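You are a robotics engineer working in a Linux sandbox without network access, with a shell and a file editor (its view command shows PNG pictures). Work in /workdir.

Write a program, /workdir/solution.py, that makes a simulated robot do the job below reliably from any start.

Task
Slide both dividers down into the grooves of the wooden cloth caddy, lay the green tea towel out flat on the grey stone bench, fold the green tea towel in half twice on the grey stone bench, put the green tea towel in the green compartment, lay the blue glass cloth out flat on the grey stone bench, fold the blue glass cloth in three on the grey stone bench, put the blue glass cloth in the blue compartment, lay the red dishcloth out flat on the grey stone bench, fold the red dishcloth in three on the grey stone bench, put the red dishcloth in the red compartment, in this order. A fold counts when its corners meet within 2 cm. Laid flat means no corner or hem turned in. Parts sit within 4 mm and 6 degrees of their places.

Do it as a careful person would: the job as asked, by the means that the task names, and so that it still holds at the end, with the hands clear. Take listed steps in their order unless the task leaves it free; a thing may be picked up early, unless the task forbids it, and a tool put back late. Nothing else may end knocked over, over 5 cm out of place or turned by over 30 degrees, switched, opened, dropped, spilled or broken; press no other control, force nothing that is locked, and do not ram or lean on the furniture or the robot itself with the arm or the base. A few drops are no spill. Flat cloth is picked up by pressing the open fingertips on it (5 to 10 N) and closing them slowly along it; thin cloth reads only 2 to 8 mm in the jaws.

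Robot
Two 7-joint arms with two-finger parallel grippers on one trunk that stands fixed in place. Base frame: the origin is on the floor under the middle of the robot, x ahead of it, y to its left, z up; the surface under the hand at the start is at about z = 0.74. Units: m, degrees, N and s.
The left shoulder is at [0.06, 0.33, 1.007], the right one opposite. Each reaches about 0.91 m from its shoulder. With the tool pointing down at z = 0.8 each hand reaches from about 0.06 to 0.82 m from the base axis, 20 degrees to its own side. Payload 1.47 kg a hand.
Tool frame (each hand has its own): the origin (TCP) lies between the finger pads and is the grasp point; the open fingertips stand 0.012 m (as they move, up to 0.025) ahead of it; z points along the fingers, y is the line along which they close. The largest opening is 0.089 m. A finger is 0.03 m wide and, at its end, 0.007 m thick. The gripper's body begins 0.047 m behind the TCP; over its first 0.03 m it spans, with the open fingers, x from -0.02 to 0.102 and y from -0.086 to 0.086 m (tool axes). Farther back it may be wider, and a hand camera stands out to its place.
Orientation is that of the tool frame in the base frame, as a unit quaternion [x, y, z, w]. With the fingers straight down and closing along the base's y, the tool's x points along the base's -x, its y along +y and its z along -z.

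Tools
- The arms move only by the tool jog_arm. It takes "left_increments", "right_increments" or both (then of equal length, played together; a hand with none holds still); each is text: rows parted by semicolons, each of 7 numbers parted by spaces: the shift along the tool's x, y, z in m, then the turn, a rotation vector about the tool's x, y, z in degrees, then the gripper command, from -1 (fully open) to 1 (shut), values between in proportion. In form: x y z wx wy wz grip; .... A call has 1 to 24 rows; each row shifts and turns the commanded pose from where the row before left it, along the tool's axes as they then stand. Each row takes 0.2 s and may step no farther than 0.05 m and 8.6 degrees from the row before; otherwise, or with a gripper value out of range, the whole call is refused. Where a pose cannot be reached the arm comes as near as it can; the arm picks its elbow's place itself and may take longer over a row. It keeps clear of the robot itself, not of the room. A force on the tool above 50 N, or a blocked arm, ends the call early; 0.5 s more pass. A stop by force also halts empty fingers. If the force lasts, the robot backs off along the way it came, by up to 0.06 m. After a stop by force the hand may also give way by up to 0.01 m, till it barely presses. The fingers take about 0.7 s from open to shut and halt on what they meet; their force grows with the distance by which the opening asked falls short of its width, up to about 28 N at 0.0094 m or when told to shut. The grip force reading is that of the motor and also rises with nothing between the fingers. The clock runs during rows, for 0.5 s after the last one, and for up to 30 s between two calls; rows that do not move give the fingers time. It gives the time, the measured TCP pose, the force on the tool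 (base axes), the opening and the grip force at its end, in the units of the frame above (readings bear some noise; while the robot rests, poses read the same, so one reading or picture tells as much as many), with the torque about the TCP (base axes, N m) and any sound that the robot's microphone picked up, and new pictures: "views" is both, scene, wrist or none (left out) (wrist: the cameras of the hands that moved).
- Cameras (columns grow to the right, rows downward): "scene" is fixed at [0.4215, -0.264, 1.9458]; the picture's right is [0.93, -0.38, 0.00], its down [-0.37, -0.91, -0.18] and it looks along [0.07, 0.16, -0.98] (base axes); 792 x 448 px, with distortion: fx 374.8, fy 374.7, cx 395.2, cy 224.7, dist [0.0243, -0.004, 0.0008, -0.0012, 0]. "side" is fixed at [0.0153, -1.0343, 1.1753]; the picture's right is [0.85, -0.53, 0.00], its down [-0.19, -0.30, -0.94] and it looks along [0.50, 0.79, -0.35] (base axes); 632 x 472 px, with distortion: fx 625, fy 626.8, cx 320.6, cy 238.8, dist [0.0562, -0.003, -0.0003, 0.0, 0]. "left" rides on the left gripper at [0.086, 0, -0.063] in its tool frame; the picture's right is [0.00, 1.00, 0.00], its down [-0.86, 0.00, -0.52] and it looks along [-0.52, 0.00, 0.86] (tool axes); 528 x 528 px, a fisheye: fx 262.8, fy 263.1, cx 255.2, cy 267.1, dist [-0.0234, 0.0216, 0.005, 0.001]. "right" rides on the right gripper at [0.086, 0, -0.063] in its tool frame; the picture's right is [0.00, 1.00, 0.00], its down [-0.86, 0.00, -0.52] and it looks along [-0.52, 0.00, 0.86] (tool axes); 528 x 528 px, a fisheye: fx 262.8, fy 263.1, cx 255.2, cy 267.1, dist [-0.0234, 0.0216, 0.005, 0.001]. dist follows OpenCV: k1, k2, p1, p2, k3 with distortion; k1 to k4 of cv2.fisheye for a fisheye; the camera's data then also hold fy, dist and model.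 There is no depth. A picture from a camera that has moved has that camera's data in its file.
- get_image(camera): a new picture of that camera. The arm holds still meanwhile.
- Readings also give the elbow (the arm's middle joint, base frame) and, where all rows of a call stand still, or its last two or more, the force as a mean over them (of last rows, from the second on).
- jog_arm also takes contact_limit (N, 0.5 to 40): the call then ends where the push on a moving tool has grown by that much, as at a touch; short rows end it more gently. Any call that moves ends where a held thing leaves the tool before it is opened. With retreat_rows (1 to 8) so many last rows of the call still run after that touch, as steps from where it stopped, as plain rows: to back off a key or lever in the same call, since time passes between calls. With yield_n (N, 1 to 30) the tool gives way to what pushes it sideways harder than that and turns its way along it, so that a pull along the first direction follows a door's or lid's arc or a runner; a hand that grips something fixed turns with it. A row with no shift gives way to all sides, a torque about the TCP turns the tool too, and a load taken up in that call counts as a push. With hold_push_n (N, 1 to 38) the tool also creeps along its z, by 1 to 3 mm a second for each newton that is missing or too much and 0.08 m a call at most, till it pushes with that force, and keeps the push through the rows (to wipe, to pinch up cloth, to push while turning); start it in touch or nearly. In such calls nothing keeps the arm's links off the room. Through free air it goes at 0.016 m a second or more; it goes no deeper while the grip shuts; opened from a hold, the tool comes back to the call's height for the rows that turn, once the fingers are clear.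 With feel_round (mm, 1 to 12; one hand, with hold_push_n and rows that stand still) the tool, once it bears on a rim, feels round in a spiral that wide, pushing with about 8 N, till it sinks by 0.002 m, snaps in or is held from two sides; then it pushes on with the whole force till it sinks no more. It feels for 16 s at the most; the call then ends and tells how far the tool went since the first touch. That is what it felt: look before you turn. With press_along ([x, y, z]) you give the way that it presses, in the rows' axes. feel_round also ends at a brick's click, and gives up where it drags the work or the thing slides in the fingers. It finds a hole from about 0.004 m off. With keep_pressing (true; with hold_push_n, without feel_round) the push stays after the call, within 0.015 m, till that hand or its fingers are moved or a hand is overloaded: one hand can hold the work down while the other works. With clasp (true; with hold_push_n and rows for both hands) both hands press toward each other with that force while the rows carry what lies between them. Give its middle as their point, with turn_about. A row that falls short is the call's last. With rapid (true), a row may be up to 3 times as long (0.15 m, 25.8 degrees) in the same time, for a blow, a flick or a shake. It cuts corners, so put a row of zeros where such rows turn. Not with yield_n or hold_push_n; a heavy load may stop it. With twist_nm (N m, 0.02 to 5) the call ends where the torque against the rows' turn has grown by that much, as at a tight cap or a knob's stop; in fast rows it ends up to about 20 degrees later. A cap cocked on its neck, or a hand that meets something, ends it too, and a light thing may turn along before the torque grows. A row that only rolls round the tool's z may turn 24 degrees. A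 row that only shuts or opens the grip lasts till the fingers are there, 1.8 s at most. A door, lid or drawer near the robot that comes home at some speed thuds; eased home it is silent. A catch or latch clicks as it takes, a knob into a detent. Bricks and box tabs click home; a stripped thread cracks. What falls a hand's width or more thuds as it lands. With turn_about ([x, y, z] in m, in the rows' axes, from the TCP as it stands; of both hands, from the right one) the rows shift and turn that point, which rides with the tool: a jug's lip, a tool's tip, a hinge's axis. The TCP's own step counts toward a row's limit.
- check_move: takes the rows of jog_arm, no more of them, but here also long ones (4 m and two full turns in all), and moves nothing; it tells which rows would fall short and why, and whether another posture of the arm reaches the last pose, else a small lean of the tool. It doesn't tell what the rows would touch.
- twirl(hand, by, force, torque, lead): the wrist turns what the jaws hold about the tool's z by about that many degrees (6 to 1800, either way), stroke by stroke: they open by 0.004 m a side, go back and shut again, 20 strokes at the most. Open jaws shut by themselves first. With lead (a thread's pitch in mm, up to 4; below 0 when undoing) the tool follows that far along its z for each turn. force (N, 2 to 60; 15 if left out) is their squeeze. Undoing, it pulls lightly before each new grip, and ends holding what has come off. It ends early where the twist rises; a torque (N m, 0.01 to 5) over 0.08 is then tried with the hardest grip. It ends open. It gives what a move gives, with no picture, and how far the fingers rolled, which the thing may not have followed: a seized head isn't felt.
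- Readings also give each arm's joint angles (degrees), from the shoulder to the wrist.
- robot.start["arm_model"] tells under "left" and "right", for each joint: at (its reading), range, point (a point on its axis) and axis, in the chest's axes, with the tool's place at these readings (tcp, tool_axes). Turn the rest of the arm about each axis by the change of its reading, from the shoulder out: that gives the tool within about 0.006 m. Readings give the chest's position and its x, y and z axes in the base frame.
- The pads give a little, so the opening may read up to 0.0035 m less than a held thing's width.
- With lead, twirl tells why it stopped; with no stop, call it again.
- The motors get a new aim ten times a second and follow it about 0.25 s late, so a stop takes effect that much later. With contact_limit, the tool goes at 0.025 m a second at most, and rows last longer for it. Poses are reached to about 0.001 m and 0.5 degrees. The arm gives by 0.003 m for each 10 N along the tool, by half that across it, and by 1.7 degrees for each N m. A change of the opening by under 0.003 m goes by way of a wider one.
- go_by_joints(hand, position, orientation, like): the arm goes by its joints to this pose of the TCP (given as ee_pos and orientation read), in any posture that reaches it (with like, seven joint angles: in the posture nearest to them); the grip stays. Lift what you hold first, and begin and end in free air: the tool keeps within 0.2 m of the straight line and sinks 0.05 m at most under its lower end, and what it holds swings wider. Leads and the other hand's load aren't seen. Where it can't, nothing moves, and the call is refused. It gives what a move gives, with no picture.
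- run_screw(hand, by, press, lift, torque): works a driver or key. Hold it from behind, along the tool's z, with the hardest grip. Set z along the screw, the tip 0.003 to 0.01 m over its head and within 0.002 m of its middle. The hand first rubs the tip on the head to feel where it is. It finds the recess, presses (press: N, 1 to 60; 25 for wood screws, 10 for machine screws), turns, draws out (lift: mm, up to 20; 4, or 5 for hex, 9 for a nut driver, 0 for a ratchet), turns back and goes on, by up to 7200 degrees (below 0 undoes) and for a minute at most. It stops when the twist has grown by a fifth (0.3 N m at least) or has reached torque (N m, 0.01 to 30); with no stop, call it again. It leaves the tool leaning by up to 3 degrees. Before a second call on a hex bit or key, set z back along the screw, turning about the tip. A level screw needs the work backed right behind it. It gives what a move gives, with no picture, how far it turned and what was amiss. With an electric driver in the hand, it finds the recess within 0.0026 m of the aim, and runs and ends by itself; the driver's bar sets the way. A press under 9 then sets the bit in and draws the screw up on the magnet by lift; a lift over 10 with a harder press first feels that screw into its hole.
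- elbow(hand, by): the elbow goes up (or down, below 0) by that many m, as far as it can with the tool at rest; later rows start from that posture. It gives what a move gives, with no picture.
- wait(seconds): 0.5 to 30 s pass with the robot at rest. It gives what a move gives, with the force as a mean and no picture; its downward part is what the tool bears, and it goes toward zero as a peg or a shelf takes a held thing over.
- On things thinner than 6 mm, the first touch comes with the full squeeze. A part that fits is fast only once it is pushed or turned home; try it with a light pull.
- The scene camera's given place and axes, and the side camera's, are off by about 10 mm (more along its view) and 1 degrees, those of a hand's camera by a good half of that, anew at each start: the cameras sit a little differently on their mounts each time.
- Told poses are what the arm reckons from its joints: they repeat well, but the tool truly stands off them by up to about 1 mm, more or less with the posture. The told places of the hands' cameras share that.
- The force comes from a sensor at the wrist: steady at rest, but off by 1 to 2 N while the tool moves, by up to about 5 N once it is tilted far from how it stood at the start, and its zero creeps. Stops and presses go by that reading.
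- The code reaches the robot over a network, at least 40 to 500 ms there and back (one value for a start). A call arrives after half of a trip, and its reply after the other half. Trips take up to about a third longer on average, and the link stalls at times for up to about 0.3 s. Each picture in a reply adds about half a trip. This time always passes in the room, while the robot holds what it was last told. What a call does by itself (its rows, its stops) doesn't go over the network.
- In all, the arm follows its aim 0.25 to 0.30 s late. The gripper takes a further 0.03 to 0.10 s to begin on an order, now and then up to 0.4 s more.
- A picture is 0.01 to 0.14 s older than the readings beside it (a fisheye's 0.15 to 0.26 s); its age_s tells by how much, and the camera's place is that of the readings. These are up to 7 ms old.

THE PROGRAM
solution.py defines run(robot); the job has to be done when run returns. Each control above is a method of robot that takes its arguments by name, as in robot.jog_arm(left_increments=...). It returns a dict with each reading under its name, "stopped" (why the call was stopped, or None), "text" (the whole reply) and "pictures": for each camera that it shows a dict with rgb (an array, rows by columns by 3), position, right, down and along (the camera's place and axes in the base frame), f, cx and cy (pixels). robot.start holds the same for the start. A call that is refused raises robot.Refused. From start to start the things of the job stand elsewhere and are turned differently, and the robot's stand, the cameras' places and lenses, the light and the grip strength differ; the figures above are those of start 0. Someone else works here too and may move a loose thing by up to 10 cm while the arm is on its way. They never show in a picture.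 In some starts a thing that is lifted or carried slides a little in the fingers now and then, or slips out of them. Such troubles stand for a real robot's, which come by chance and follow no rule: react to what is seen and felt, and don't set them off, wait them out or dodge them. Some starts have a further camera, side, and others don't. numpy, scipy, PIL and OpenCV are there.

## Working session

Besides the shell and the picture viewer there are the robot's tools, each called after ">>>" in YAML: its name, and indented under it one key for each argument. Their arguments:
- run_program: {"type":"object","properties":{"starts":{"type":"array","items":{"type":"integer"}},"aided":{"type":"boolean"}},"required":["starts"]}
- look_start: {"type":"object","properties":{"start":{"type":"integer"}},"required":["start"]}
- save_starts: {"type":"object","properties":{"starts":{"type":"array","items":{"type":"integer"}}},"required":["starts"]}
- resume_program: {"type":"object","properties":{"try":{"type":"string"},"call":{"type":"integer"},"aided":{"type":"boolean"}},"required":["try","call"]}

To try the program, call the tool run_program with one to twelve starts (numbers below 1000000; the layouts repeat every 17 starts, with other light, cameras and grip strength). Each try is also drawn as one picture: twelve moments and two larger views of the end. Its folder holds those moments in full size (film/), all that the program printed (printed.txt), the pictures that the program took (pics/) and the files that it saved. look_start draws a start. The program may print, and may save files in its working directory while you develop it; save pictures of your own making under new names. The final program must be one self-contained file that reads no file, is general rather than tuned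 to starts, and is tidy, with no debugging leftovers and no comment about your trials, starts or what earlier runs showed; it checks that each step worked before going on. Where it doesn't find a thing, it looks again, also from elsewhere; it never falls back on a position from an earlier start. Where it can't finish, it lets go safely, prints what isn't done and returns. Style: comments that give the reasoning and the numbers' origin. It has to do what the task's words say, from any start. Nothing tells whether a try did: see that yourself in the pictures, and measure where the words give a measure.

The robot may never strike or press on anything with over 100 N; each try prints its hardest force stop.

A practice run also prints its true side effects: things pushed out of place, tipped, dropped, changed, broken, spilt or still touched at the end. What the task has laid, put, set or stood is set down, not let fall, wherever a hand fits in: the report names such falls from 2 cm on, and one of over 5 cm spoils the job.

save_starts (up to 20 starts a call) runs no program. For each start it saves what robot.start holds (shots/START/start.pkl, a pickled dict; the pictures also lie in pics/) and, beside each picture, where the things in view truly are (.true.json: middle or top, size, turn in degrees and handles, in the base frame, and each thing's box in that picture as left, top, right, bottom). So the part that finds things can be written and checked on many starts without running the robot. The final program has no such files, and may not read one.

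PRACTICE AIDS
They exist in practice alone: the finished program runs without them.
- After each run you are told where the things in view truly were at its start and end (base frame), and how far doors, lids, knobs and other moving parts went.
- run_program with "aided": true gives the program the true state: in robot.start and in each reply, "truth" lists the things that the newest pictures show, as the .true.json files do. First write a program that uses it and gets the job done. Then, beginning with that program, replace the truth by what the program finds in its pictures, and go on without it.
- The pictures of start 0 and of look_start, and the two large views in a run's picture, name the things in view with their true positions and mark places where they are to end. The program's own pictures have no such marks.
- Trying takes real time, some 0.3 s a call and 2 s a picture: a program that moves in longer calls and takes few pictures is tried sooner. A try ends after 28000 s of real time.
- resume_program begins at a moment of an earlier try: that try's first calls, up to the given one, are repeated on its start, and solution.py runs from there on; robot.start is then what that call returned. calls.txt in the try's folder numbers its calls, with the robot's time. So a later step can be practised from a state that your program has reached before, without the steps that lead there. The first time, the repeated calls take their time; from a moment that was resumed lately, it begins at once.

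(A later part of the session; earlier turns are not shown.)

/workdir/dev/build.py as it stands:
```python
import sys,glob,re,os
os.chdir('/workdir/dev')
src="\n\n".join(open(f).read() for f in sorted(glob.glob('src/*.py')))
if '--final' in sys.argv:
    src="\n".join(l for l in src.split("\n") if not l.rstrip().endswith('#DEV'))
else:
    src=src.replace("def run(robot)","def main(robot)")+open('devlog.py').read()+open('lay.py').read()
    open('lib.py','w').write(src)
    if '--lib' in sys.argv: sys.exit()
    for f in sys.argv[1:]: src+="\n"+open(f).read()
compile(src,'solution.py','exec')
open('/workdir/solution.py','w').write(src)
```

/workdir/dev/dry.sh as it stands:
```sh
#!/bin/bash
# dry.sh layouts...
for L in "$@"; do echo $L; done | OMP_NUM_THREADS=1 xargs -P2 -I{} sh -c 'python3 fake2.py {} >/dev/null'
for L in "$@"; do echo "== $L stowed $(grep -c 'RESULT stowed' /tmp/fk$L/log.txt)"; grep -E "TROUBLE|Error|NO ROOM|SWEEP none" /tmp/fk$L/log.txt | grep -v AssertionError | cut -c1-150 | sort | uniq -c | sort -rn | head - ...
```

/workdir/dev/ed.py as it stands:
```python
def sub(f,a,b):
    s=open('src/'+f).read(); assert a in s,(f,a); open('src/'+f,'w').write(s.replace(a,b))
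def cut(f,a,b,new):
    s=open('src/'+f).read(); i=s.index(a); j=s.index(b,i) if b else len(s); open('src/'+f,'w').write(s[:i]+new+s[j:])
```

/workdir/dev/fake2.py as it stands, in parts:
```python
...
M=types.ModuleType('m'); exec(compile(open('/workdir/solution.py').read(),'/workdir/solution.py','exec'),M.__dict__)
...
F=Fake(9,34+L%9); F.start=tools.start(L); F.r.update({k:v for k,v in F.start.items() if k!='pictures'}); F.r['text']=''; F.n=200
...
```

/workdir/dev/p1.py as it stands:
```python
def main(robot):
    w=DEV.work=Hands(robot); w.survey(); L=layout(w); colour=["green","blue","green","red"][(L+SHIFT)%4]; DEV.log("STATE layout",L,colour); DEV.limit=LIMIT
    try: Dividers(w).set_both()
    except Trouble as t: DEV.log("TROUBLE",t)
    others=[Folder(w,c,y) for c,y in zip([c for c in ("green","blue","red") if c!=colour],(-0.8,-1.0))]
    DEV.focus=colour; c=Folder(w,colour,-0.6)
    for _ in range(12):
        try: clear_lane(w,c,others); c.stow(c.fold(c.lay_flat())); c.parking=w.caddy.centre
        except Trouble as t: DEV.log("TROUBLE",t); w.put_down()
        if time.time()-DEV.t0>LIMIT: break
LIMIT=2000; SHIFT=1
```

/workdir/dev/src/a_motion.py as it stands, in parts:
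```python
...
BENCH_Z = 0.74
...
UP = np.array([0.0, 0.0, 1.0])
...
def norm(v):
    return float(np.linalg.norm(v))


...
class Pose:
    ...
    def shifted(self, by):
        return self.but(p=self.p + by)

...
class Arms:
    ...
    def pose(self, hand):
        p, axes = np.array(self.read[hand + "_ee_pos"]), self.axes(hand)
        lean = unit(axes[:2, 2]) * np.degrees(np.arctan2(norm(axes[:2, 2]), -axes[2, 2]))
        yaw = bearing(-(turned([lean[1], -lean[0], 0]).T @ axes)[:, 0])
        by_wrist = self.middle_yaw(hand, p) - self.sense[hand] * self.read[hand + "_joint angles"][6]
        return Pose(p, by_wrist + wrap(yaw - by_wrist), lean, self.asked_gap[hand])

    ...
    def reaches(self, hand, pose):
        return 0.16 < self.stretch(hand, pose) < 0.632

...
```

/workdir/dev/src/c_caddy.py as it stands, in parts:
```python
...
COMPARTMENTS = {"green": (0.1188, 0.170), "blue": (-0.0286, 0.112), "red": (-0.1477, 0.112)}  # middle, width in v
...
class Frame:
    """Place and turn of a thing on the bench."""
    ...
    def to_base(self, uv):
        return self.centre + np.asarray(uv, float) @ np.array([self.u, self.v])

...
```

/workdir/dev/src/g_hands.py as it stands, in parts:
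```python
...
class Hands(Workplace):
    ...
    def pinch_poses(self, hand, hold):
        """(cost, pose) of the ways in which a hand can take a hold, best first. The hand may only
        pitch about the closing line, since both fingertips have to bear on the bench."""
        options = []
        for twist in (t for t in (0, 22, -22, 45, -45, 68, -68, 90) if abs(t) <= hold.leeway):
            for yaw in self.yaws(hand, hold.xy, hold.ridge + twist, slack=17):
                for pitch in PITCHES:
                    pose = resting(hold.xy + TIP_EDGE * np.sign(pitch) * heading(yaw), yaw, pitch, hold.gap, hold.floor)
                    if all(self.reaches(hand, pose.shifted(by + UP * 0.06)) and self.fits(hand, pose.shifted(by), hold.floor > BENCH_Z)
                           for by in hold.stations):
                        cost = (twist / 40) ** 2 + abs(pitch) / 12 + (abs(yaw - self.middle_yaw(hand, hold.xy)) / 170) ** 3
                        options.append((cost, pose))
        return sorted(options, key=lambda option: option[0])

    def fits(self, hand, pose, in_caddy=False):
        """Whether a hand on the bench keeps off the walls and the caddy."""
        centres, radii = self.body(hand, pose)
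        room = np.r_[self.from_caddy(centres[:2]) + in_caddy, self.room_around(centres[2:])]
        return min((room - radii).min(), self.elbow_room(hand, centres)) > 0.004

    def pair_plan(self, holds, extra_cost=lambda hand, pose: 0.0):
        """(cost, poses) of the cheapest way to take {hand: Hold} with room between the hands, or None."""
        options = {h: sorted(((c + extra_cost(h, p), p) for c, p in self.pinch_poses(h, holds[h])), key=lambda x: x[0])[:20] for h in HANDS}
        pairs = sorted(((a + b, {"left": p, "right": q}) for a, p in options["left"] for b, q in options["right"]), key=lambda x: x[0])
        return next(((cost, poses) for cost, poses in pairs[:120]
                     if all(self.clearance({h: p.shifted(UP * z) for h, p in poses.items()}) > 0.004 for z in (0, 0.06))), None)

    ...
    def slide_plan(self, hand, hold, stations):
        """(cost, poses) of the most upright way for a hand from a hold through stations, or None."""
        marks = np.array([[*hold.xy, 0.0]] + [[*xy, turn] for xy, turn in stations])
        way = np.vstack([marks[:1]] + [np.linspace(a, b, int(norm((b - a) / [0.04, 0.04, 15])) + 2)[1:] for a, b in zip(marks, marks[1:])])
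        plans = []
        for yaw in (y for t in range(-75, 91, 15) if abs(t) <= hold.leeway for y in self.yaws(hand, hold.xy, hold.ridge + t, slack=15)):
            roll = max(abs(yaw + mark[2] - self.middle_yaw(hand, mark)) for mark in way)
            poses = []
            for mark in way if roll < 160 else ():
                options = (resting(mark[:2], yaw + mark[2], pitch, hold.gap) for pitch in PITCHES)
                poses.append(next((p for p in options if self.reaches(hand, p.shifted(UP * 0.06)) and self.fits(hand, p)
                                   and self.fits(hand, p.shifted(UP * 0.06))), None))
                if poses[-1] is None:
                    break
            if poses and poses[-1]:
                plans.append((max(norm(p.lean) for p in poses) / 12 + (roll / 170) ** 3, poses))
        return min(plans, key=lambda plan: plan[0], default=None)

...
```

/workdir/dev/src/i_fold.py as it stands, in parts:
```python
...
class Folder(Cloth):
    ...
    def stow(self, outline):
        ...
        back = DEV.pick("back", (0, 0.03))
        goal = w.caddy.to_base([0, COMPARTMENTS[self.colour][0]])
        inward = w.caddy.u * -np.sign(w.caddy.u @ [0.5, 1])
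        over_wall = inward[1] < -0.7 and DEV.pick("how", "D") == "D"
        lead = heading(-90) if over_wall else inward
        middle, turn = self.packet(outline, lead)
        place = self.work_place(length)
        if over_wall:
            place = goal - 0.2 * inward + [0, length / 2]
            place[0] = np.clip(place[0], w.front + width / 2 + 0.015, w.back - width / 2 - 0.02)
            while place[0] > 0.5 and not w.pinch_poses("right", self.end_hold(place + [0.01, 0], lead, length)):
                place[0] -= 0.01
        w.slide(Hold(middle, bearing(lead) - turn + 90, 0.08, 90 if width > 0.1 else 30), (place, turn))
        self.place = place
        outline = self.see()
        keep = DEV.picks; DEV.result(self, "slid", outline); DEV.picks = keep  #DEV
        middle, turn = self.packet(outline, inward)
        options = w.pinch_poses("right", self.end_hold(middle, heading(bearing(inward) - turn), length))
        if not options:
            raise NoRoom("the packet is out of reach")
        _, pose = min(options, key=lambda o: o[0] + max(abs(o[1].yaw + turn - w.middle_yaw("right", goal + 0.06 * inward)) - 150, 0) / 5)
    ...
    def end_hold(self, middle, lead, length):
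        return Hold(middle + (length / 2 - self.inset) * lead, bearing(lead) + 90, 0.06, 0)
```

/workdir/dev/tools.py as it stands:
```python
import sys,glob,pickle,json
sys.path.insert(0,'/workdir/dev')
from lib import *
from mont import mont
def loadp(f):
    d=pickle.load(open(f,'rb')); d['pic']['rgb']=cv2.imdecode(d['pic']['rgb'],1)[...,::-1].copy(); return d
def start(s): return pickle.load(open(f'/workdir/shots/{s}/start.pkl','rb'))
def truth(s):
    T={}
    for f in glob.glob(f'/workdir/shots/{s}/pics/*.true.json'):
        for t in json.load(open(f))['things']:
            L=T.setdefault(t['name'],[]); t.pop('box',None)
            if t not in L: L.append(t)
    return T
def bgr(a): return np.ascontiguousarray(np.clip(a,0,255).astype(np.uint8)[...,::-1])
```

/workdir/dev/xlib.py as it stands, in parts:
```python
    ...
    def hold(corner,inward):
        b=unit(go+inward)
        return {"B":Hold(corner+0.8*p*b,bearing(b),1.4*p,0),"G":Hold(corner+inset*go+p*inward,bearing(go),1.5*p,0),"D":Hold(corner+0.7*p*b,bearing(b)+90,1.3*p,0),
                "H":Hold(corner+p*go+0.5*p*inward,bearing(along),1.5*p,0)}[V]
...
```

```bash
cd /workdir/dev; cat devlog.py 2>/dev/null | head -150; cat fake2.py
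```

```text
# ======== development logger (never in the final build)
import time, pickle, traceback
np.set_printoptions(precision=4, suppress=True, linewidth=200)
def mm(a): return np.round(np.array(a)*1000).astype(int).tolist()
class Dev:
    work = None
    def __init__(s): s.f = None
    def open(s, robot):
        s.r = robot; s.start = robot.start; s.Refused = robot.Refused; s.n = 0; s.f = open("log.txt", "w"); s.t0 = time.time()
        s.truth = {}; s.last = robot.start; s.focus = None
        if "arm_model" not in s.start:
            s.start = dict(robot.wait(seconds=0.5)); s.last = s.start
            s.start["arm_model"] = {"left": {"point": [[.06, .33, 0]], "axis": [[0, 0, -1]]}, "right": {"point": [[.06, -.33, 0]], "axis": [[0, 0, 1]]}}
        s.keep(s.start)
    def log(s, *a):
        if s.f: print(*a, file=s.f, flush=True)
        else: print(*a)
    def img(s, name, rgb):
        if s.f: cv2.imwrite(f"d{s.n:04d}_{name}.jpg", np.ascontiguousarray(np.clip(rgb, 0, 255).astype(np.uint8)[..., ::-1]))
    def keep(s, out):
        seen = {}
        for t in out.get("truth") or []: seen.setdefault(t["name"], []).append(t)
        s.truth.update(seen); s.seen = seen
        for cam, p in (out.get("pictures") or {}).items():
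            s.pics[cam] = p
            q = dict(p); q["rgb"] = cv2.imencode(".jpg", p["rgb"][..., ::-1], [cv2.IMWRITE_JPEG_QUALITY, 97, cv2.IMWRITE_JPEG_SAMPLING_FACTOR, cv2.IMWRITE_JPEG_SAMPLING_FACTOR_444])[1]
            pickle.dump({"pic": q, "read": {k: v for k, v in s.last.items() if k not in ("pictures", "text", "truth")}, "truth": seen, "mount": s.work and s.work.mount}, open(f"p{s.n:04d}_{cam}.pkl", "wb"))
    def cloth(s, colour):
        return [t for k, v in s.truth.items() for t in v if k.startswith(colour) and "own_corners" in t][0]
    pics = {}; picks = {}; rng = np.random.default_rng(); limit = 1e9
    def pick(s, name, options):
        s.picks[name] = v = options[s.rng.integers(len(options))]; return v
    def corners(s, c): return np.array(s.cloth(c.colour)["own_corners"]) if s.truth else np.zeros((4, 3))
    def draw(s, o, name="", marks=(), text=""):
        im = np.ascontiguousarray(np.clip(o.rgb * 1.25, 0, 255).astype(np.uint8)); P = lambda p: tuple(int(np.clip(v, -999, 999)) for v in ((np.array(p)[:2] - o.grid.low) / o.grid.cell)[::-1])
        if s.arrow: cv2.arrowedLine(im, P(s.arrow[0]), P(s.arrow[1]), (255, 160, 0), 1); s.arrow = None
        for c in marks: cv2.circle(im, P(c), 2, (255, 255, 0), -1)
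        for c in s.corners(o): cv2.circle(im, P(c), 3, (0, 255, 255), 1)
        cv2.putText(im, text, (2, im.shape[0] - 4), 0, 0.6, (0, 0, 0), 2); s.img(o.colour[0] + name, im)
    arrow = None
    def state(s, c, o, p):
        T = s.cloth(c.colour) if s.truth else {"lies_open": None}
        s.log("STATE", s.n, c.colour, f"t{time.time()-s.t0:.0f} fill {p.fill:.2f} true", T["lies_open"], *(("short", mm(p.short), "blunt", mm(p.blunt), "FLAT" * bool(p.flat)) if p.opened else ()))
        s.draw(o, "", p.corners, f"{p.fill:.2f}" + (f" s{p.short.max()*1000:.0f} b{p.blunt.max()*1000:.0f}" if p.opened else ""))
        if time.time() - s.t0 > s.limit + 500 * p.flat: raise TimeoutError
    def miss(s, c, name):
        C = s.corners(c); d = lambda a, b: round(1000 * norm(C[a] - C[b]))
        if c.colour == "green": return [d(0, 1), d(3, 2), d(0, 3), d(1, 2), d(0, 2), d(1, 3)]
        if d(0, 1) + d(2, 3) > d(0, 3) + d(1, 2): C = C[[0, 3, 2, 1]]
        a = unit((C[2] + C[3] - C[0] - C[1])[:2]); b = across(a) * np.sign(across(a) @ (C[1] - C[0])[:2] + 1e-9)
        return mm([(C[1] - C[0])[:2] @ b, (C[2] - C[3])[:2] @ b, (C[1] - C[0])[:2] @ a, (C[2] - C[3])[:2] @ a])
    def result(s, c, name, o=None, quad=None, extra=()):
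        q = quad or Quad(o); C = s.corners(c)
        s.log("RESULT", s.n, name, s.miss(c, name), "z", mm(C[:, 2] - .741), "len", mm(q.lengths), *extra, s.picks or "", "C", mm(C[:, :2] - q.corners.mean(axis=0))); s.picks = {}
        if o: s.draw(o, "_" + name, q.corners)
    def hanging(s, c, d):
        if not s.truth: return
        w = c.work; s.get_image(camera="scene"); C = s.corners(c) - (w.pose("right").tip + w.pose("left").tip) / 2
        s.log("HANG", mm(np.column_stack([C[:, :2] @ d, C[:, :2] @ across(d), C[:, 2]])), [w.pose(h).lean.round().tolist() for h in HANDS])
    def pinched(s, w, hands, layers, attempt):
        s.log("LAYERS", layers, "try", attempt, mm(max(w.gathered[h] for h in hands)), s.picks.get("hump"), {h[0]: (round(w.gap(h) * 1000, 1), round(norm(w.pose(h).lean))) for h in hands})
    def stowed(s, c, white):
        w = c.work; v0 = COMPARTMENTS[c.colour][0]; v = View(balanced(s.pics["right"]), w.mount["right"])
        s.log("WHITE", len(white), len(white) and mm(np.percentile(white - [0, v0], [1, 99], axis=0)))
        g = Grid([-0.17, v0 - 0.1], [0.17, v0 + 0.1], 0.75, 0.001); im = np.ascontiguousarray(np.clip(1.25 * v.sample(at(w.caddy.to_base(g.xy), 0.752)), 0, 255).astype(np.uint8)); C = s.corners(c)
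        for p in w.caddy.to_own(C): cv2.circle(im, tuple(int(np.clip(x, -999, 999)) for x in ((p - g.low) / g.cell)[::-1]), 3, (0, 255, 255), 1)
        s.img(c.colour[0] + "_stowed", im.transpose(1, 0, 2)); s.log("RESULT", s.n, "stowed", s.miss(c, ""), "z", mm(C[:, 2] - .746), s.picks, "C", mm(w.caddy.to_own(C) - [0, v0]), s.truth and s.cloth(c.colour)["top_z"]); s.picks = {}
    def __getattr__(s, name):
        f = getattr(s.r, name)
        def call(**kw):
            t = time.time(); out = f(**kw); s.n += 1
            if "left_ee_pos" in out: s.last = out
            s.keep(out); L = s.last
            k = {a: (b.count(";") + 1 if a.endswith("increments") else b) for a, b in kw.items()}
            s.log(f"#{s.n} {name} {k} real {time.time()-t:.0f}/{time.time()-s.t0:.0f} sim {L['time_s']}" + (f" STOP {out['stopped']}" if out.get("stopped") else ""))
            for h in HANDS:
                if name != "check_move" and (h + "_increments" in kw or kw.get("hand") == h):
                    s.log("     ", h[0], L[h+"_ee_pos"], "F", L[h+"_contact_force"], "T", L[h+"_wrist_torque"], "gap", L[h+"_finger_gap"], L[h+"_finger_force"], "elb", np.round(L[h+"_elbow"], 2), np.round(L[h+"_joint angles"]).astype(int))
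            for line in out["text"].split("\n"):
                if not line.startswith(("left_", "right_", "time_s", "chest", "taken", "stopped", "stops so")) and "joints allow" not in line: s.log("      !", line)
            if out.get("pictures") and s.focus:
                for k, v in s.seen.items():
                    if k.startswith(s.focus) and "own_corners" in v[0]: s.log("      TRUE", v[0]["own_corners"], "open", v[0]["lies_open"], "top", v[0]["top_z"], {a: b for a, b in v[0].items() if a not in ("name", "own_corners", "lies_open", "top_z", "corners")})
            return out
        return call
DEV = Dev()
def run(robot):
    DEV.open(robot)
    try: main(DEV)
    except TimeoutError: pass
    except Exception:
        DEV.log(traceback.format_exc()); print(traceback.format_exc()[-200:])
"""dry run with made-up cloth shapes: python3 fake2.py LAYOUT"""
import sys,os,types,time,numpy as np,cv2
from fake import Fake
import tools
L=int(sys.argv[1]); T=tools.truth(L); g=lambda t:list(t.get('centre') or t.get('middle') or t.get('top'))[:2]
os.makedirs(f'/tmp/fk{L}',exist_ok=True); os.chdir(f'/tmp/fk{L}'); time.sleep=lambda t:0
M=types.ModuleType('m'); exec(compile(open('/workdir/solution.py').read(),'/workdir/solution.py','exec'),M.__dict__)
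WALL=dict(zip(range(17),[.544,.544,.544,.544,.594,.594,.494,.544,.544,.544,.544,.494,.494,.594,.494,.494,.544]))
def survey(w):
    c=T['wooden cloth caddy'][0]; w.caddy=M.Frame(*g(c),c[[x for x in c if 'turn' in x or 'yaw' in x][0]]); f=g(T['grey stone bench'][0])[0]-.282
    for h in M.HANDS: w.swing(h,w.rest(h))
    w.front,w.back,w.left_wall=f+.003,f+.554,WALL[L]-.008
M.Workplace.survey=survey
class V:
    def __init__(s,poly,col): s.poly,s.col,s.position=np.array(poly),col,np.array([.5,.2,1.1])
    def sees(s,p): return np.ones(p.shape[:-1],bool)
    def sample(s,p):
        im=np.full(p.shape,120,np.uint8); cv2.fillPoly(im,[np.round((s.poly-p[0,0,:2])*1000).astype(np.int32)[:,::-1].copy()],s.col); return im.astype(np.float32)
def rect(c,a,b,yaw): return M.Frame(*c,yaw).to_base(M.CORNERS*[a/2,b/2])
rng=np.random.default_rng(int(sys.argv[2]) if len(sys.argv)>2 else 0)
def see(c):
    w=c.work; w.look_down(c.place); fr=sys._getframe(1); caller=fr.f_code.co_name; v=fr.f_locals
    c.k=getattr(c,'k',-1)+1 if caller in('lay_flat','park','sweep_out') else 0
    if caller in('lay_flat','park','sweep_out'):
        if c.k==0: P=np.array(g([v for k,v in T.items() if k.startswith(c.colour) and 'comp' not in k][0][0]))+[[-.06,-.07],[.05,-.03],[.06,.03],[0,.06],[-.05,.03]]
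        elif c.k==1: P=c.place+np.array([[-.14,-.08],[0,-.11],[.14,.07],[-.08,.07]])
        else:
            P=rect(c.place,c.short,c.long,rng.uniform(-15,15) if c.k<4 else rng.uniform(-50,50))
            if c.k<4: P=np.roll(P,rng.integers(4),axis=0); P=np.vstack([P[0]+.03*M.unit(P[3]-P[0]),P[0]+.03*M.unit(P[1]-P[0]),P[1:]])
    elif caller=='stow': P=rect(c.place,v['length'],v['width'],M.bearing(v['lead']))
    else: P=rect(c.place,v['depth'],v['width'],rng.uniform(-3,3))
    o=M.Outline(V(P,{'red':(160,50,50),'green':(50,130,60),'blue':(50,70,160)}[c.colour]),c.colour,np.array(P),lambda g:True); c.place=o.centre; return o
def clear_lane(w,c,others):
    w.lane_views()
    if not hasattr(c,'k'): [o.park() for o in others]
    else: c.fetch()
M.clear_lane=clear_lane; M.find_cloth=lambda *a,**k:None
def inc(c):
    c.work.look_right(c.work.caddy.to_base([0,M.COMPARTMENTS[c.colour][0]]),.27); return rng.normal(size=(200,2))*.02+[0,M.COMPARTMENTS[c.colour][0]]
M.Cloth.in_compartment=inc
M.Dividers.set_both=lambda s:None
M.Dev.stowed=lambda s,c,x:s.log("RESULT stowed",s.picks)
pl=M.Hands.pinch_layers
def pinch_layers(w,poses,layers,*a,**k):
    F.least=.002*layers
    try: return pl(w,poses,layers,*a,**k)
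    finally: F.least=.003
M.Hands.pinch_layers=pinch_layers
M.Cloth.see=see
M.Dev.cloth=lambda s,c:{'own_corners':[[.3,0,.74],[.55,0,.74],[.55,.3,.74],[.3,.3,.74]],'lies_open':0}
F=Fake(9,34+L%9); F.start=tools.start(L); F.r.update({k:v for k,v in F.start.items() if k!='pictures'}); F.r['text']=''; F.n=200
M.run(F)
```

```bash
cd /workdir/dev; cat src/c_caddy.py | head -60; python3 - <<'E'
import tools,numpy as np,lib as M
for L in range(17):
    T=tools.truth(L); g=lambda t:list(t.get('centre') or t.get('middle') or t.get('top'))[:2]
    c=T['wooden cloth caddy'][0]; F=M.Frame(*g(c),c[[x for x in c if 'turn' in x or 'yaw' in x][0]]); f=g(T['grey stone bench'][0])[0]-.282
    print(L,'front %.2f'%f,np.round(F.centre,2),round(F.yaw),{k:np.round(F.to_base([0,v[0]]),2).tolist() for k,v in M.COMPARTMENTS.items()},'lane_r %.2f'%F.to_base(M.CADDY_HALF*M.CORNERS)[:,1].max())
E
./dry.sh 3 4
```

```text
# ---------------------------------------------------------------- the caddy

# The caddy's make, in its own axes: u runs along the dividers, v from the red end to the green.
CADDY_HALF = np.array([0.152, 0.210])
CADDY_WALL = 0.006
CADDY_FLOOR = BENCH_Z + 0.005
CADDY_RIM = BENCH_Z + 0.050
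COMPARTMENTS = {"green": (0.1188, 0.170), "blue": (-0.0286, 0.112), "red": (-0.1477, 0.112)}  # middle, width in v
GROOVES = (0.0305, -0.0882)
LINING_HALF_LENGTH = 0.1365  # the coloured floors end short of the walls ...
LINING_INSET = 0.002  # ... and of the dividers


class Frame:
    """Place and turn of a thing on the bench."""

    def __init__(self, x, y, yaw):
        self.centre, self.yaw = np.array([x, y], float), float(yaw)
        self.u = heading(yaw)
        self.v = across(self.u)

    def to_base(self, uv):
        return self.centre + np.asarray(uv, float) @ np.array([self.u, self.v])

    def to_own(self, xy):
        return (np.asarray(xy, float)[..., :2] - self.centre) @ np.array([self.u, self.v]).T

    def apart(self, other, period=360.0):
        """How far points 0.15 m from the middle differ between the two."""
        return norm(self.centre - other.centre) + 0.15 * abs(np.radians(wrap(self.yaw - other.yaw, period)))


def woodiness(rgb):
    r, g, b = np.moveaxis(np.asarray(rgb, np.float32), -1, 0)
    return np.minimum(g - b, 3 * (r - g) + 0.1 * r) / (r + 8)


def best_match(grid, layers, template, yaws, half):
    """Slide and turn template(uv) over the layers; gives the best frame and its score."""
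    count = int(half / grid.cell)
    offsets = np.stack(np.meshgrid(*[np.arange(-count, count + 1) * grid.cell] * 2, indexing="ij"), axis=-1)
    layers = cv2.copyMakeBorder(layers.astype(np.float32), *[count] * 4, cv2.BORDER_CONSTANT)
    best = (None, -np.inf)
    for yaw in yaws:
        weights = template(Frame(0, 0, yaw).to_own(offsets)).astype(np.float32)
        score = cv2.matchTemplate(layers, weights, cv2.TM_CCORR) / weights[weights > 0].sum()
        peak = np.unravel_index(score.argmax(), score.shape)
        if score[peak] > best[1]:
            best = (Frame(*grid.xy[peak], yaw), float(score[peak]))
    return best


def spot_caddy(view, near=None):
    """The caddy to about 5 mm, by its three floors and its rim; None if it is not in the picture."""
    def template(uv):
        beyond = (np.abs(uv) - CADDY_HALF).max(axis=-1)
        floors = [(np.abs(uv[..., 0]) < LINING_HALF_LENGTH) & (np.abs(uv[..., 1] - middle) < width / 2 - LINING_INSET)
                  for middle, width in COMPARTMENTS.values()]
        rim = 3.0 * (np.abs(beyond + 0.004) < 0.005) - 2.0 * (np.abs(beyond - 0.009) < 0.005)
        return np.stack([np.where(f, 1.0, -0.5 * (beyond < 0.02)) for f in floors] + [rim], axis=-1)
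0 front 0.28 [ 0.55 -0.2 ] -163 {'green': [0.58, -0.32], 'blue': [0.54, -0.18], 'red': [0.5, -0.06]} lane_r 0.04
1 front 0.33 [ 0.6  -0.26] 76 {'green': [0.48, -0.24], 'blue': [0.62, -0.27], 'red': [0.74, -0.3]} lane_r -0.07
2 front 0.23 [ 0.46 -0.3 ] 90 {'green': [0.34, -0.3], 'blue': [0.49, -0.3], 'red': [0.61, -0.3]} lane_r -0.14
3 front 0.23 [ 0.54 -0.27] -99 {'green': [0.66, -0.29], 'blue': [0.51, -0.27], 'red': [0.39, -0.25]} lane_r -0.09
4 front 0.23 [ 0.51 -0.2 ] -96 {'green': [0.63, -0.22], 'blue': [0.49, -0.2], 'red': [0.37, -0.19]} lane_r -0.03
5 front 0.23 [ 0.52 -0.2 ] 106 {'green': [0.41, -0.23], 'blue': [0.55, -0.19], 'red': [0.66, -0.16]} lane_r 0.01
6 front 0.28 [ 0.54 -0.36] -95 {'green': [0.66, -0.38], 'blue': [0.52, -0.36], 'red': [0.4, -0.35]} lane_r -0.20
7 front 0.23 [ 0.52 -0.22] 73 {'green': [0.41, -0.19], 'blue': [0.55, -0.23], 'red': [0.67, -0.27]} lane_r -0.02
8 front 0.23 [ 0.54 -0.26] -95 {'green': [0.66, -0.27], 'blue': [0.52, -0.26], 'red': [0.4, -0.25]} lane_r -0.09
9 front 0.28 [ 0.57 -0.25] 100 {'green': [0.46, -0.27], 'blue': [0.6, -0.25], 'red': [0.72, -0.23]} lane_r -0.07
10 front 0.23 [ 0.53 -0.27] -91 {'green': [0.65, -0.27], 'blue': [0.5, -0.27], 'red': [0.38, -0.26]} lane_r -0.11
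11 front 0.33 [ 0.62 -0.29] -90 {'green': [0.74, -0.29], 'blue': [0.59, -0.29], 'red': [0.47, -0.29]} lane_r -0.14
12 front 0.23 [ 0.47 -0.32] -97 {'green': [0.59, -0.34], 'blue': [0.45, -0.32], 'red': [0.33, -0.3]} lane_r -0.14
13 front 0.33 [ 0.59 -0.18] -94 {'green': [0.71, -0.18], 'blue': [0.56, -0.17], 'red': [0.44, -0.16]} lane_r -0.01
14 front 0.23 [ 0.5  -0.32] -84 {'green': [0.61, -0.31], 'blue': [0.47, -0.32], 'red': [0.35, -0.33]} lane_r -0.15
15 front 0.33 [ 0.64 -0.31] -82 {'green': [0.76, -0.29], 'blue': [0.61, -0.31], 'red': [0.49, -0.33]} lane_r -0.13
16 front 0.23 [ 0.42 -0.27] -179 {'green': [0.42, -0.39], 'blue': [0.42, -0.24], 'red': [0.42, -0.12]} lane_r -0.06
== 3 stowed 2
      1 TROUBLE the packet is out of reach
== 4 stowed 3
      1 TROUBLE there is no room for that move
      1 NO ROOM 8 12 -0.02 {'l': (array([0.2573, 0.2311, 0.7709]), 232, array([-6., -8.]))}
      1 NO ROOM 19 23 -0.02 {'l': (array([0.2573, 0.2311, 0.7709]), 232, array([-6., -8.]))}
      1 NO ROOM 15 19 -0.02 {'l': (array([0.2573, 0.2311, 0.7709]), 232, array([-6., -8.]))}
```

```bash
cd /workdir/dev; grep -n -B14 "out of reach" /tmp/fk3/log.txt | cut -c1-200 | tail -30; grep -n "RESULT" /tmp/fk3/log.txt | cut -c1-220
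```

```text
1322-#371 jog_arm {'left_increments': 2, 'right_increments': 2} real 0/11 sim 0.0
1323-      l [0.4976, -0.0308, 1.05] F [0.0, 0.0, 0.0] T [0.0, 0.0, 0.0] gap 0.089 0.0 elb [0.05 0.36 1.3 ] [ 39 -15 -14 123  -4  72 130]
1324-      r [0.42, -0.417, 0.98] F [0.0, 0.0, 0.0] T [0.0, 0.0, 0.0] gap 0.04000016 0.0 elb [ 0.09 -0.47  1.27] [ 86 -33 -53 112 -26  90  -4]
1325-      ! 
1326-#372 go_by_joints {'hand': 'left', 'position': [0.4976, -0.0308, 1.05], 'like': [39.504119281400165, 10.0, 0.0, 100.0, 0.0, 80.0, 129.5040992235194], 'orientation': [0.7071069049571128, 0.7071066
1327-      l [0.4976, -0.0308, 1.05] F [0.0, 0.0, 0.0] T [0.0, 0.0, 0.0] gap 0.089 0.0 elb [0.05 0.36 1.3 ] [ 39 -15 -14 123  -4  72 130]
1328-      ! 
1329-#373 go_by_joints {'hand': 'right', 'position': [0.42, -0.417, 0.98], 'like': [-13.574584223422676, 10.0, 0.0, 100.0, 0.0, 80.0, -3.57459248122413], 'orientation': [0.9961947043724396, -0.0871556
1330-      r [0.42, -0.417, 0.98] F [0.0, 0.0, 0.0] T [0.0, 0.0, 0.0] gap 0.04000016 0.0 elb [ 0.09 -0.47  1.27] [ 86 -33 -53 112 -26  90  -4]
1331-      ! 
1332-#374 get_image {'camera': 'left'} real 0/11 sim 0.0
1333-      ! 
1334-      TRUE [[0.647, 0.316, 0.741], [0.677, 0.18, 0.741], [0.743, 0.218, 0.752], [0.753, 0.372, 0.742]] open 0.21 top 0.806 {'centre': [0.714, 0.261, 0.763]}
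1335-RESULT 374 slid [250, 250, 300, 300, 391, 391] z [-1, -1, -1, -1] len [135, 192, 135, 192] {'gap': 0.04, 'over': -0.003, 'back': 0, 'how': 'D'} C [[-198, -3], [52, -3], [52, 297], [-198, 297]]
1336:TROUBLE the packet is out of reach
440:RESULT 125 before [250, 250, 300, 300, 391, 391] z [-1, -1, -1, -1] len [384, 269, 384, 270]  C [[-210, -123], [40, -123], [40, 177], [-210, 177]]
527:RESULT 147 fold192x270 [250, 250, 300, 300, 391, 391] z [-1, -1, -1, -1] len [191, 270, 192, 270] excess [1, 1] fill 1.01 {'drag': 0.04, 'lean': 0} C [[-248, -124], [2, -124], [2, 176], [-248, 176]]
564:RESULT 158 before [250, 250, 300, 300, 391, 391] z [-1, -1, -1, -1] len [270, 192, 270, 192] {'gap': 0.052} C [[-210, -66], [40, -66], [40, 234], [-210, 234]]
640:RESULT 177 fold135x192 [250, 250, 300, 300, 391, 391] z [-1, -1, -1, -1] len [135, 192, 135, 192] excess [1, 1] fill 1.01 {'hump': 0, 'drag': 0.04, 'lean': 0} C [[-217, -72], [33, -72], [33, 228], [-217, 228]]
691:RESULT 193 slid [250, 250, 300, 300, 391, 391] z [-1, -1, -1, -1] len [135, 192, 135, 192] {'gap': 0.04, 'over': 0.026, 'back': 0, 'how': 'D'} C [[-388, -3], [-138, -3], [-138, 297], [-388, 297]]
745:RESULT stowed {'gap': 0.04, 'over': 0.026, 'back': 0, 'how': 'D', 'hump': 1}
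1099:RESULT 310 before [250, 250, 300, 300, 391, 391] z [-1, -1, -1, -1] len [270, 384, 270, 384]  C [[-210, -153], [40, -153], [40, 147], [-210, 147]]
1170:RESULT 328 fold135x384 [250, 250, 300, 300, 391, 391] z [-1, -1, -1, -1] len [135, 384, 135, 384] excess [1, 1] fill 1.01 {'drag': 0.04, 'lean': 35} C [[-220, -152], [30, -152], [30, 148], [-220, 148]]
1207:RESULT 339 before [250, 250, 300, 300, 391, 391] z [-1, -1, -1, -1] len [384, 135, 384, 135] {'gap': 0.04} C [[-210, -123], [40, -123], [40, 177], [-210, 177]]
1287:RESULT 359 fold192x135 [250, 250, 300, 300, 391, 391] z [-1, -1, -1, -1] len [192, 135, 192, 135] excess [1, 1] fill 1.01 {'hump': 0, 'drag': 0.04, 'lean': 0} C [[-248, -128], [2, -128], [2, 172], [-248, 172]]
1335:RESULT 374 slid [250, 250, 300, 300, 391, 391] z [-1, -1, -1, -1] len [135, 192, 135, 192] {'gap': 0.04, 'over': -0.003, 'back': 0, 'how': 'D'} C [[-198, -3], [52, -3], [52, 297], [-198, 297]]
1635:RESULT 458 before [250, 250, 300, 300, 391, 391] z [-1, -1, -1, -1] len [270, 384, 270, 384]  C [[-274, -152], [-24, -152], [-24, 148], [-274, 148]]
1710:RESULT 477 fold135x384 [250, 250, 300, 300, 391, 391] z [-1, -1, -1, -1] len [135, 384, 135, 384] excess [1, 1] fill 1.01 {'drag': 0.07, 'lean': 35} C [[-220, -155], [30, -155], [30, 145], [-220, 145]]
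1747:RESULT 488 before [250, 250, 300, 300, 391, 391] z [-1, -1, -1, -1] len [384, 135, 384, 134] {'gap': 0.052} C [[-210, -123], [40, -123], [40, 177], [-210, 177]]
1827:RESULT 508 fold192x135 [250, 250, 300, 300, 391, 391] z [-1, -1, -1, -1] len [192, 135, 192, 135] excess [1, 1] fill 1.01 {'hump': 0, 'drag': 0.04, 'lean': 35} C [[-246, -129], [4, -129], [4, 171], [-246, 171]]
1875:RESULT 523 slid [250, 250, 300, 300, 391, 391] z [-1, -1, -1, -1] len [135, 192, 135, 192] {'gap': 0.052, 'over': 0.012, 'back': 0.03, 'how': 'D'} C [[-388, -3], [-138, -3], [-138, 297], [-388, 297]]
1920:RESULT stowed {'gap': 0.052, 'over': 0.012, 'back': 0.03, 'how': 'D', 'hump': 0}
```

```bash
cd /workdir/dev; python3 - <<'E'
from ed import sub,cut
sub('src/g_hands.py','''                    if all(self.reaches(hand, pose.shifted(by + UP * 0.06)) and self.fits(hand, pose.shifted(by), hold.floor > BENCH_Z)
                           for by in hold.stations):''','''                    if all(self.can_land(hand, pose.shifted(by), hold.floor > BENCH_Z) for by in hold.stations):''')
sub('src/g_hands.py','''    def pair_plan(self''','''    def can_land(self, hand, pose, in_caddy=False):
        above = pose.shifted(UP * 0.06)
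        return self.reaches(hand, above) and self.fits(hand, pose, in_caddy) and self.fits(hand, above, in_caddy)

    def pair_plan(self''')
sub('src/g_hands.py','''                poses.append(next((p for p in options if self.reaches(hand, p.shifted(UP * 0.06)) and self.fits(hand, p)
                                   and self.fits(hand, p.shifted(UP * 0.06))), None))''','''                poses.append(next((p for p in options if self.can_land(hand, p)), None))''')
sub('src/i_fold.py','''            place = goal - 0.2 * inward + [0, length / 2]
            place[0] = np.clip(place[0], w.front + width / 2 + 0.015, w.back - width / 2 - 0.02)
            while place[0] > 0.5 and not w.pinch_poses("right", self.end_hold(place + [0.01, 0], lead, length)):
                place[0] -= 0.01
''','''            best = goal - 0.2 * inward + [0, length / 2]
            best[0] = np.clip(best[0], w.front + width / 2 + 0.015, w.back - width / 2 - 0.02)
            places = sorted((best + [-x, y] for x in np.arange(0, 0.25, 0.01) for y in np.arange(0, 0.09, 0.01)), key=lambda p: norm(p - best))
            place = next((p for p in places if all(w.pinch_poses("right", self.end_hold(p + off, lead, length))
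                                                   for off in ([0.012, 0.012], [0, -0.012]))), place)
''')
E
python3 build.py p1.py; ./dry.sh 3 4 5 7 8 9 12 13 16 1
```

```text
== 3 stowed 2
== 4 stowed 3
      1 TROUBLE there is no room for that move
      1 NO ROOM 8 12 -0.02 {'l': (array([0.2573, 0.2311, 0.7709]), 232, array([-6., -8.]))}
      1 NO ROOM 19 23 -0.02 {'l': (array([0.2573, 0.2311, 0.7709]), 232, array([-6., -8.]))}
      1 NO ROOM 15 19 -0.02 {'l': (array([0.2573, 0.2311, 0.7709]), 232, array([-6., -8.]))}
== 5 stowed 3
      1 SWEEP none [0.5373 0.4291] [0.4483 0.4432]
== 7 stowed 3
      1 SWEEP none [0.5373 0.4068] [0.4483 0.4209]
== 8 stowed 4
      1 TROUBLE there is no room for that move
      1 NO ROOM 22 26 -0.078 {'l': (array([0.2867, 0.3193, 0.7694]), 207, array([0., 0.]))}
      1 NO ROOM 20 24 -0.078 {'l': (array([0.2867, 0.3193, 0.7694]), 207, array([0., 0.]))}
      1 NO ROOM 18 22 -0.078 {'l': (array([0.2867, 0.3193, 0.7694]), 207, array([0., 0.]))}
== 9 stowed 2
      1 SWEEP none [0.5873 0.3572] [0.4983 0.3713]
== 12 stowed 3
      1 TROUBLE there is no room for that move
      1 NO ROOM 25 29 -0.043 {'l': (array([0.3337, 0.2853, 0.7694]), 207, array([0., 0.]))}
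      1 NO ROOM 24 28 -0.043 {'l': (array([0.3337, 0.2853, 0.7694]), 207, array([0., 0.]))}
      1 NO ROOM 22 26 -0.043 {'l': (array([0.3337, 0.2853, 0.7694]), 207, array([0., 0.]))}
== 13 stowed 2
      1 SWEEP none [0.6373 0.4144] [0.5483 0.4285]
== 16 stowed 3
      1 TROUBLE there is no room for that move
      1 NO ROOM 22 26 -0.009 {'l': (array([0.3137, 0.2453, 0.7694]), 207, array([0., 0.]))}
      1 NO ROOM 18 22 -0.009 {'l': (array([0.3137, 0.2453, 0.7694]), 207, array([0., 0.]))}
      1 NO ROOM 16 20 -0.009 {'l': (array([0.3137, 0.2453, 0.7694]), 207, array([0., 0.]))}
== 1 stowed 3
      1 SWEEP none [0.6373 0.3564] [0.5483 0.3705]Traceback (most recent call last):
  File "<stdin>", line 2, in <module>
  File "/workdir/dev/ed.py", line 2, in sub
    s=open('src/'+f).read(); assert a in s,(f,a); open('src/'+f,'w').write(s.replace(a,b))
      ~~~~^^^^^^^^^^
FileNotFoundError: [Errno 2] No such file or directory: 'src/src/g_hands.py'
```

```bash
cd /workdir/dev; python3 - <<'E'
from ed import sub,cut
sub('g_hands.py','''                    if all(self.reaches(hand, pose.shifted(by + UP * 0.06)) and self.fits(hand, pose.shifted(by), hold.floor > BENCH_Z)
                           for by in hold.stations):''','''                    if all(self.can_land(hand, pose.shifted(by), hold.floor > BENCH_Z) for by in hold.stations):''')
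sub('g_hands.py','''    def pair_plan(self''','''    def can_land(self, hand, pose, in_caddy=False):
        above = pose.shifted(UP * 0.06)
        return self.reaches(hand, above) and self.fits(hand, pose, in_caddy) and self.fits(hand, above, in_caddy)

    def pair_plan(self''')
sub('g_hands.py','''                poses.append(next((p for p in options if self.reaches(hand, p.shifted(UP * 0.06)) and self.fits(hand, p)
                                   and self.fits(hand, p.shifted(UP * 0.06))), None))''','''                poses.append(next((p for p in options if self.can_land(hand, p)), None))''')
sub('i_fold.py','''            place = goal - 0.2 * inward + [0, length / 2]
            place[0] = np.clip(place[0], w.front + width / 2 + 0.015, w.back - width / 2 - 0.02)
            while place[0] > 0.5 and not w.pinch_poses("right", self.end_hold(place + [0.01, 0], lead, length)):
                place[0] -= 0.01
''','''            best = goal - 0.2 * inward + [0, length / 2]
            best[0] = np.clip(best[0], w.front + width / 2 + 0.015, w.back - width / 2 - 0.02)
            places = sorted((best + [-x, y] for x in np.arange(0, 0.25, 0.01) for y in np.arange(0, 0.09, 0.01)), key=lambda p: norm(p - best))
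            place = next((p for p in places if all(w.pinch_poses("right", self.end_hold(p + off, lead, length))
                                                   for off in ([0.012, 0.012], [0, -0.012]))), place)
''')
E
python3 build.py p1.py; ./dry.sh 3 4 5 7 8 9 12 13 16 1
```

```text
== 3 stowed 2
== 4 stowed 3
== 5 stowed 3
      1 SWEEP none [0.5373 0.4291] [0.4483 0.4432]
== 7 stowed 3
      1 SWEEP none [0.5373 0.4068] [0.4483 0.4209]
== 8 stowed 4
== 9 stowed 2
      1 SWEEP none [0.5873 0.3572] [0.4983 0.3713]
== 12 stowed 3
== 13 stowed 2
      1 SWEEP none [0.6373 0.4144] [0.5483 0.4285]
== 16 stowed 3
== 1 stowed 3
      1 SWEEP none [0.6373 0.3564] [0.5483 0.3705]
```

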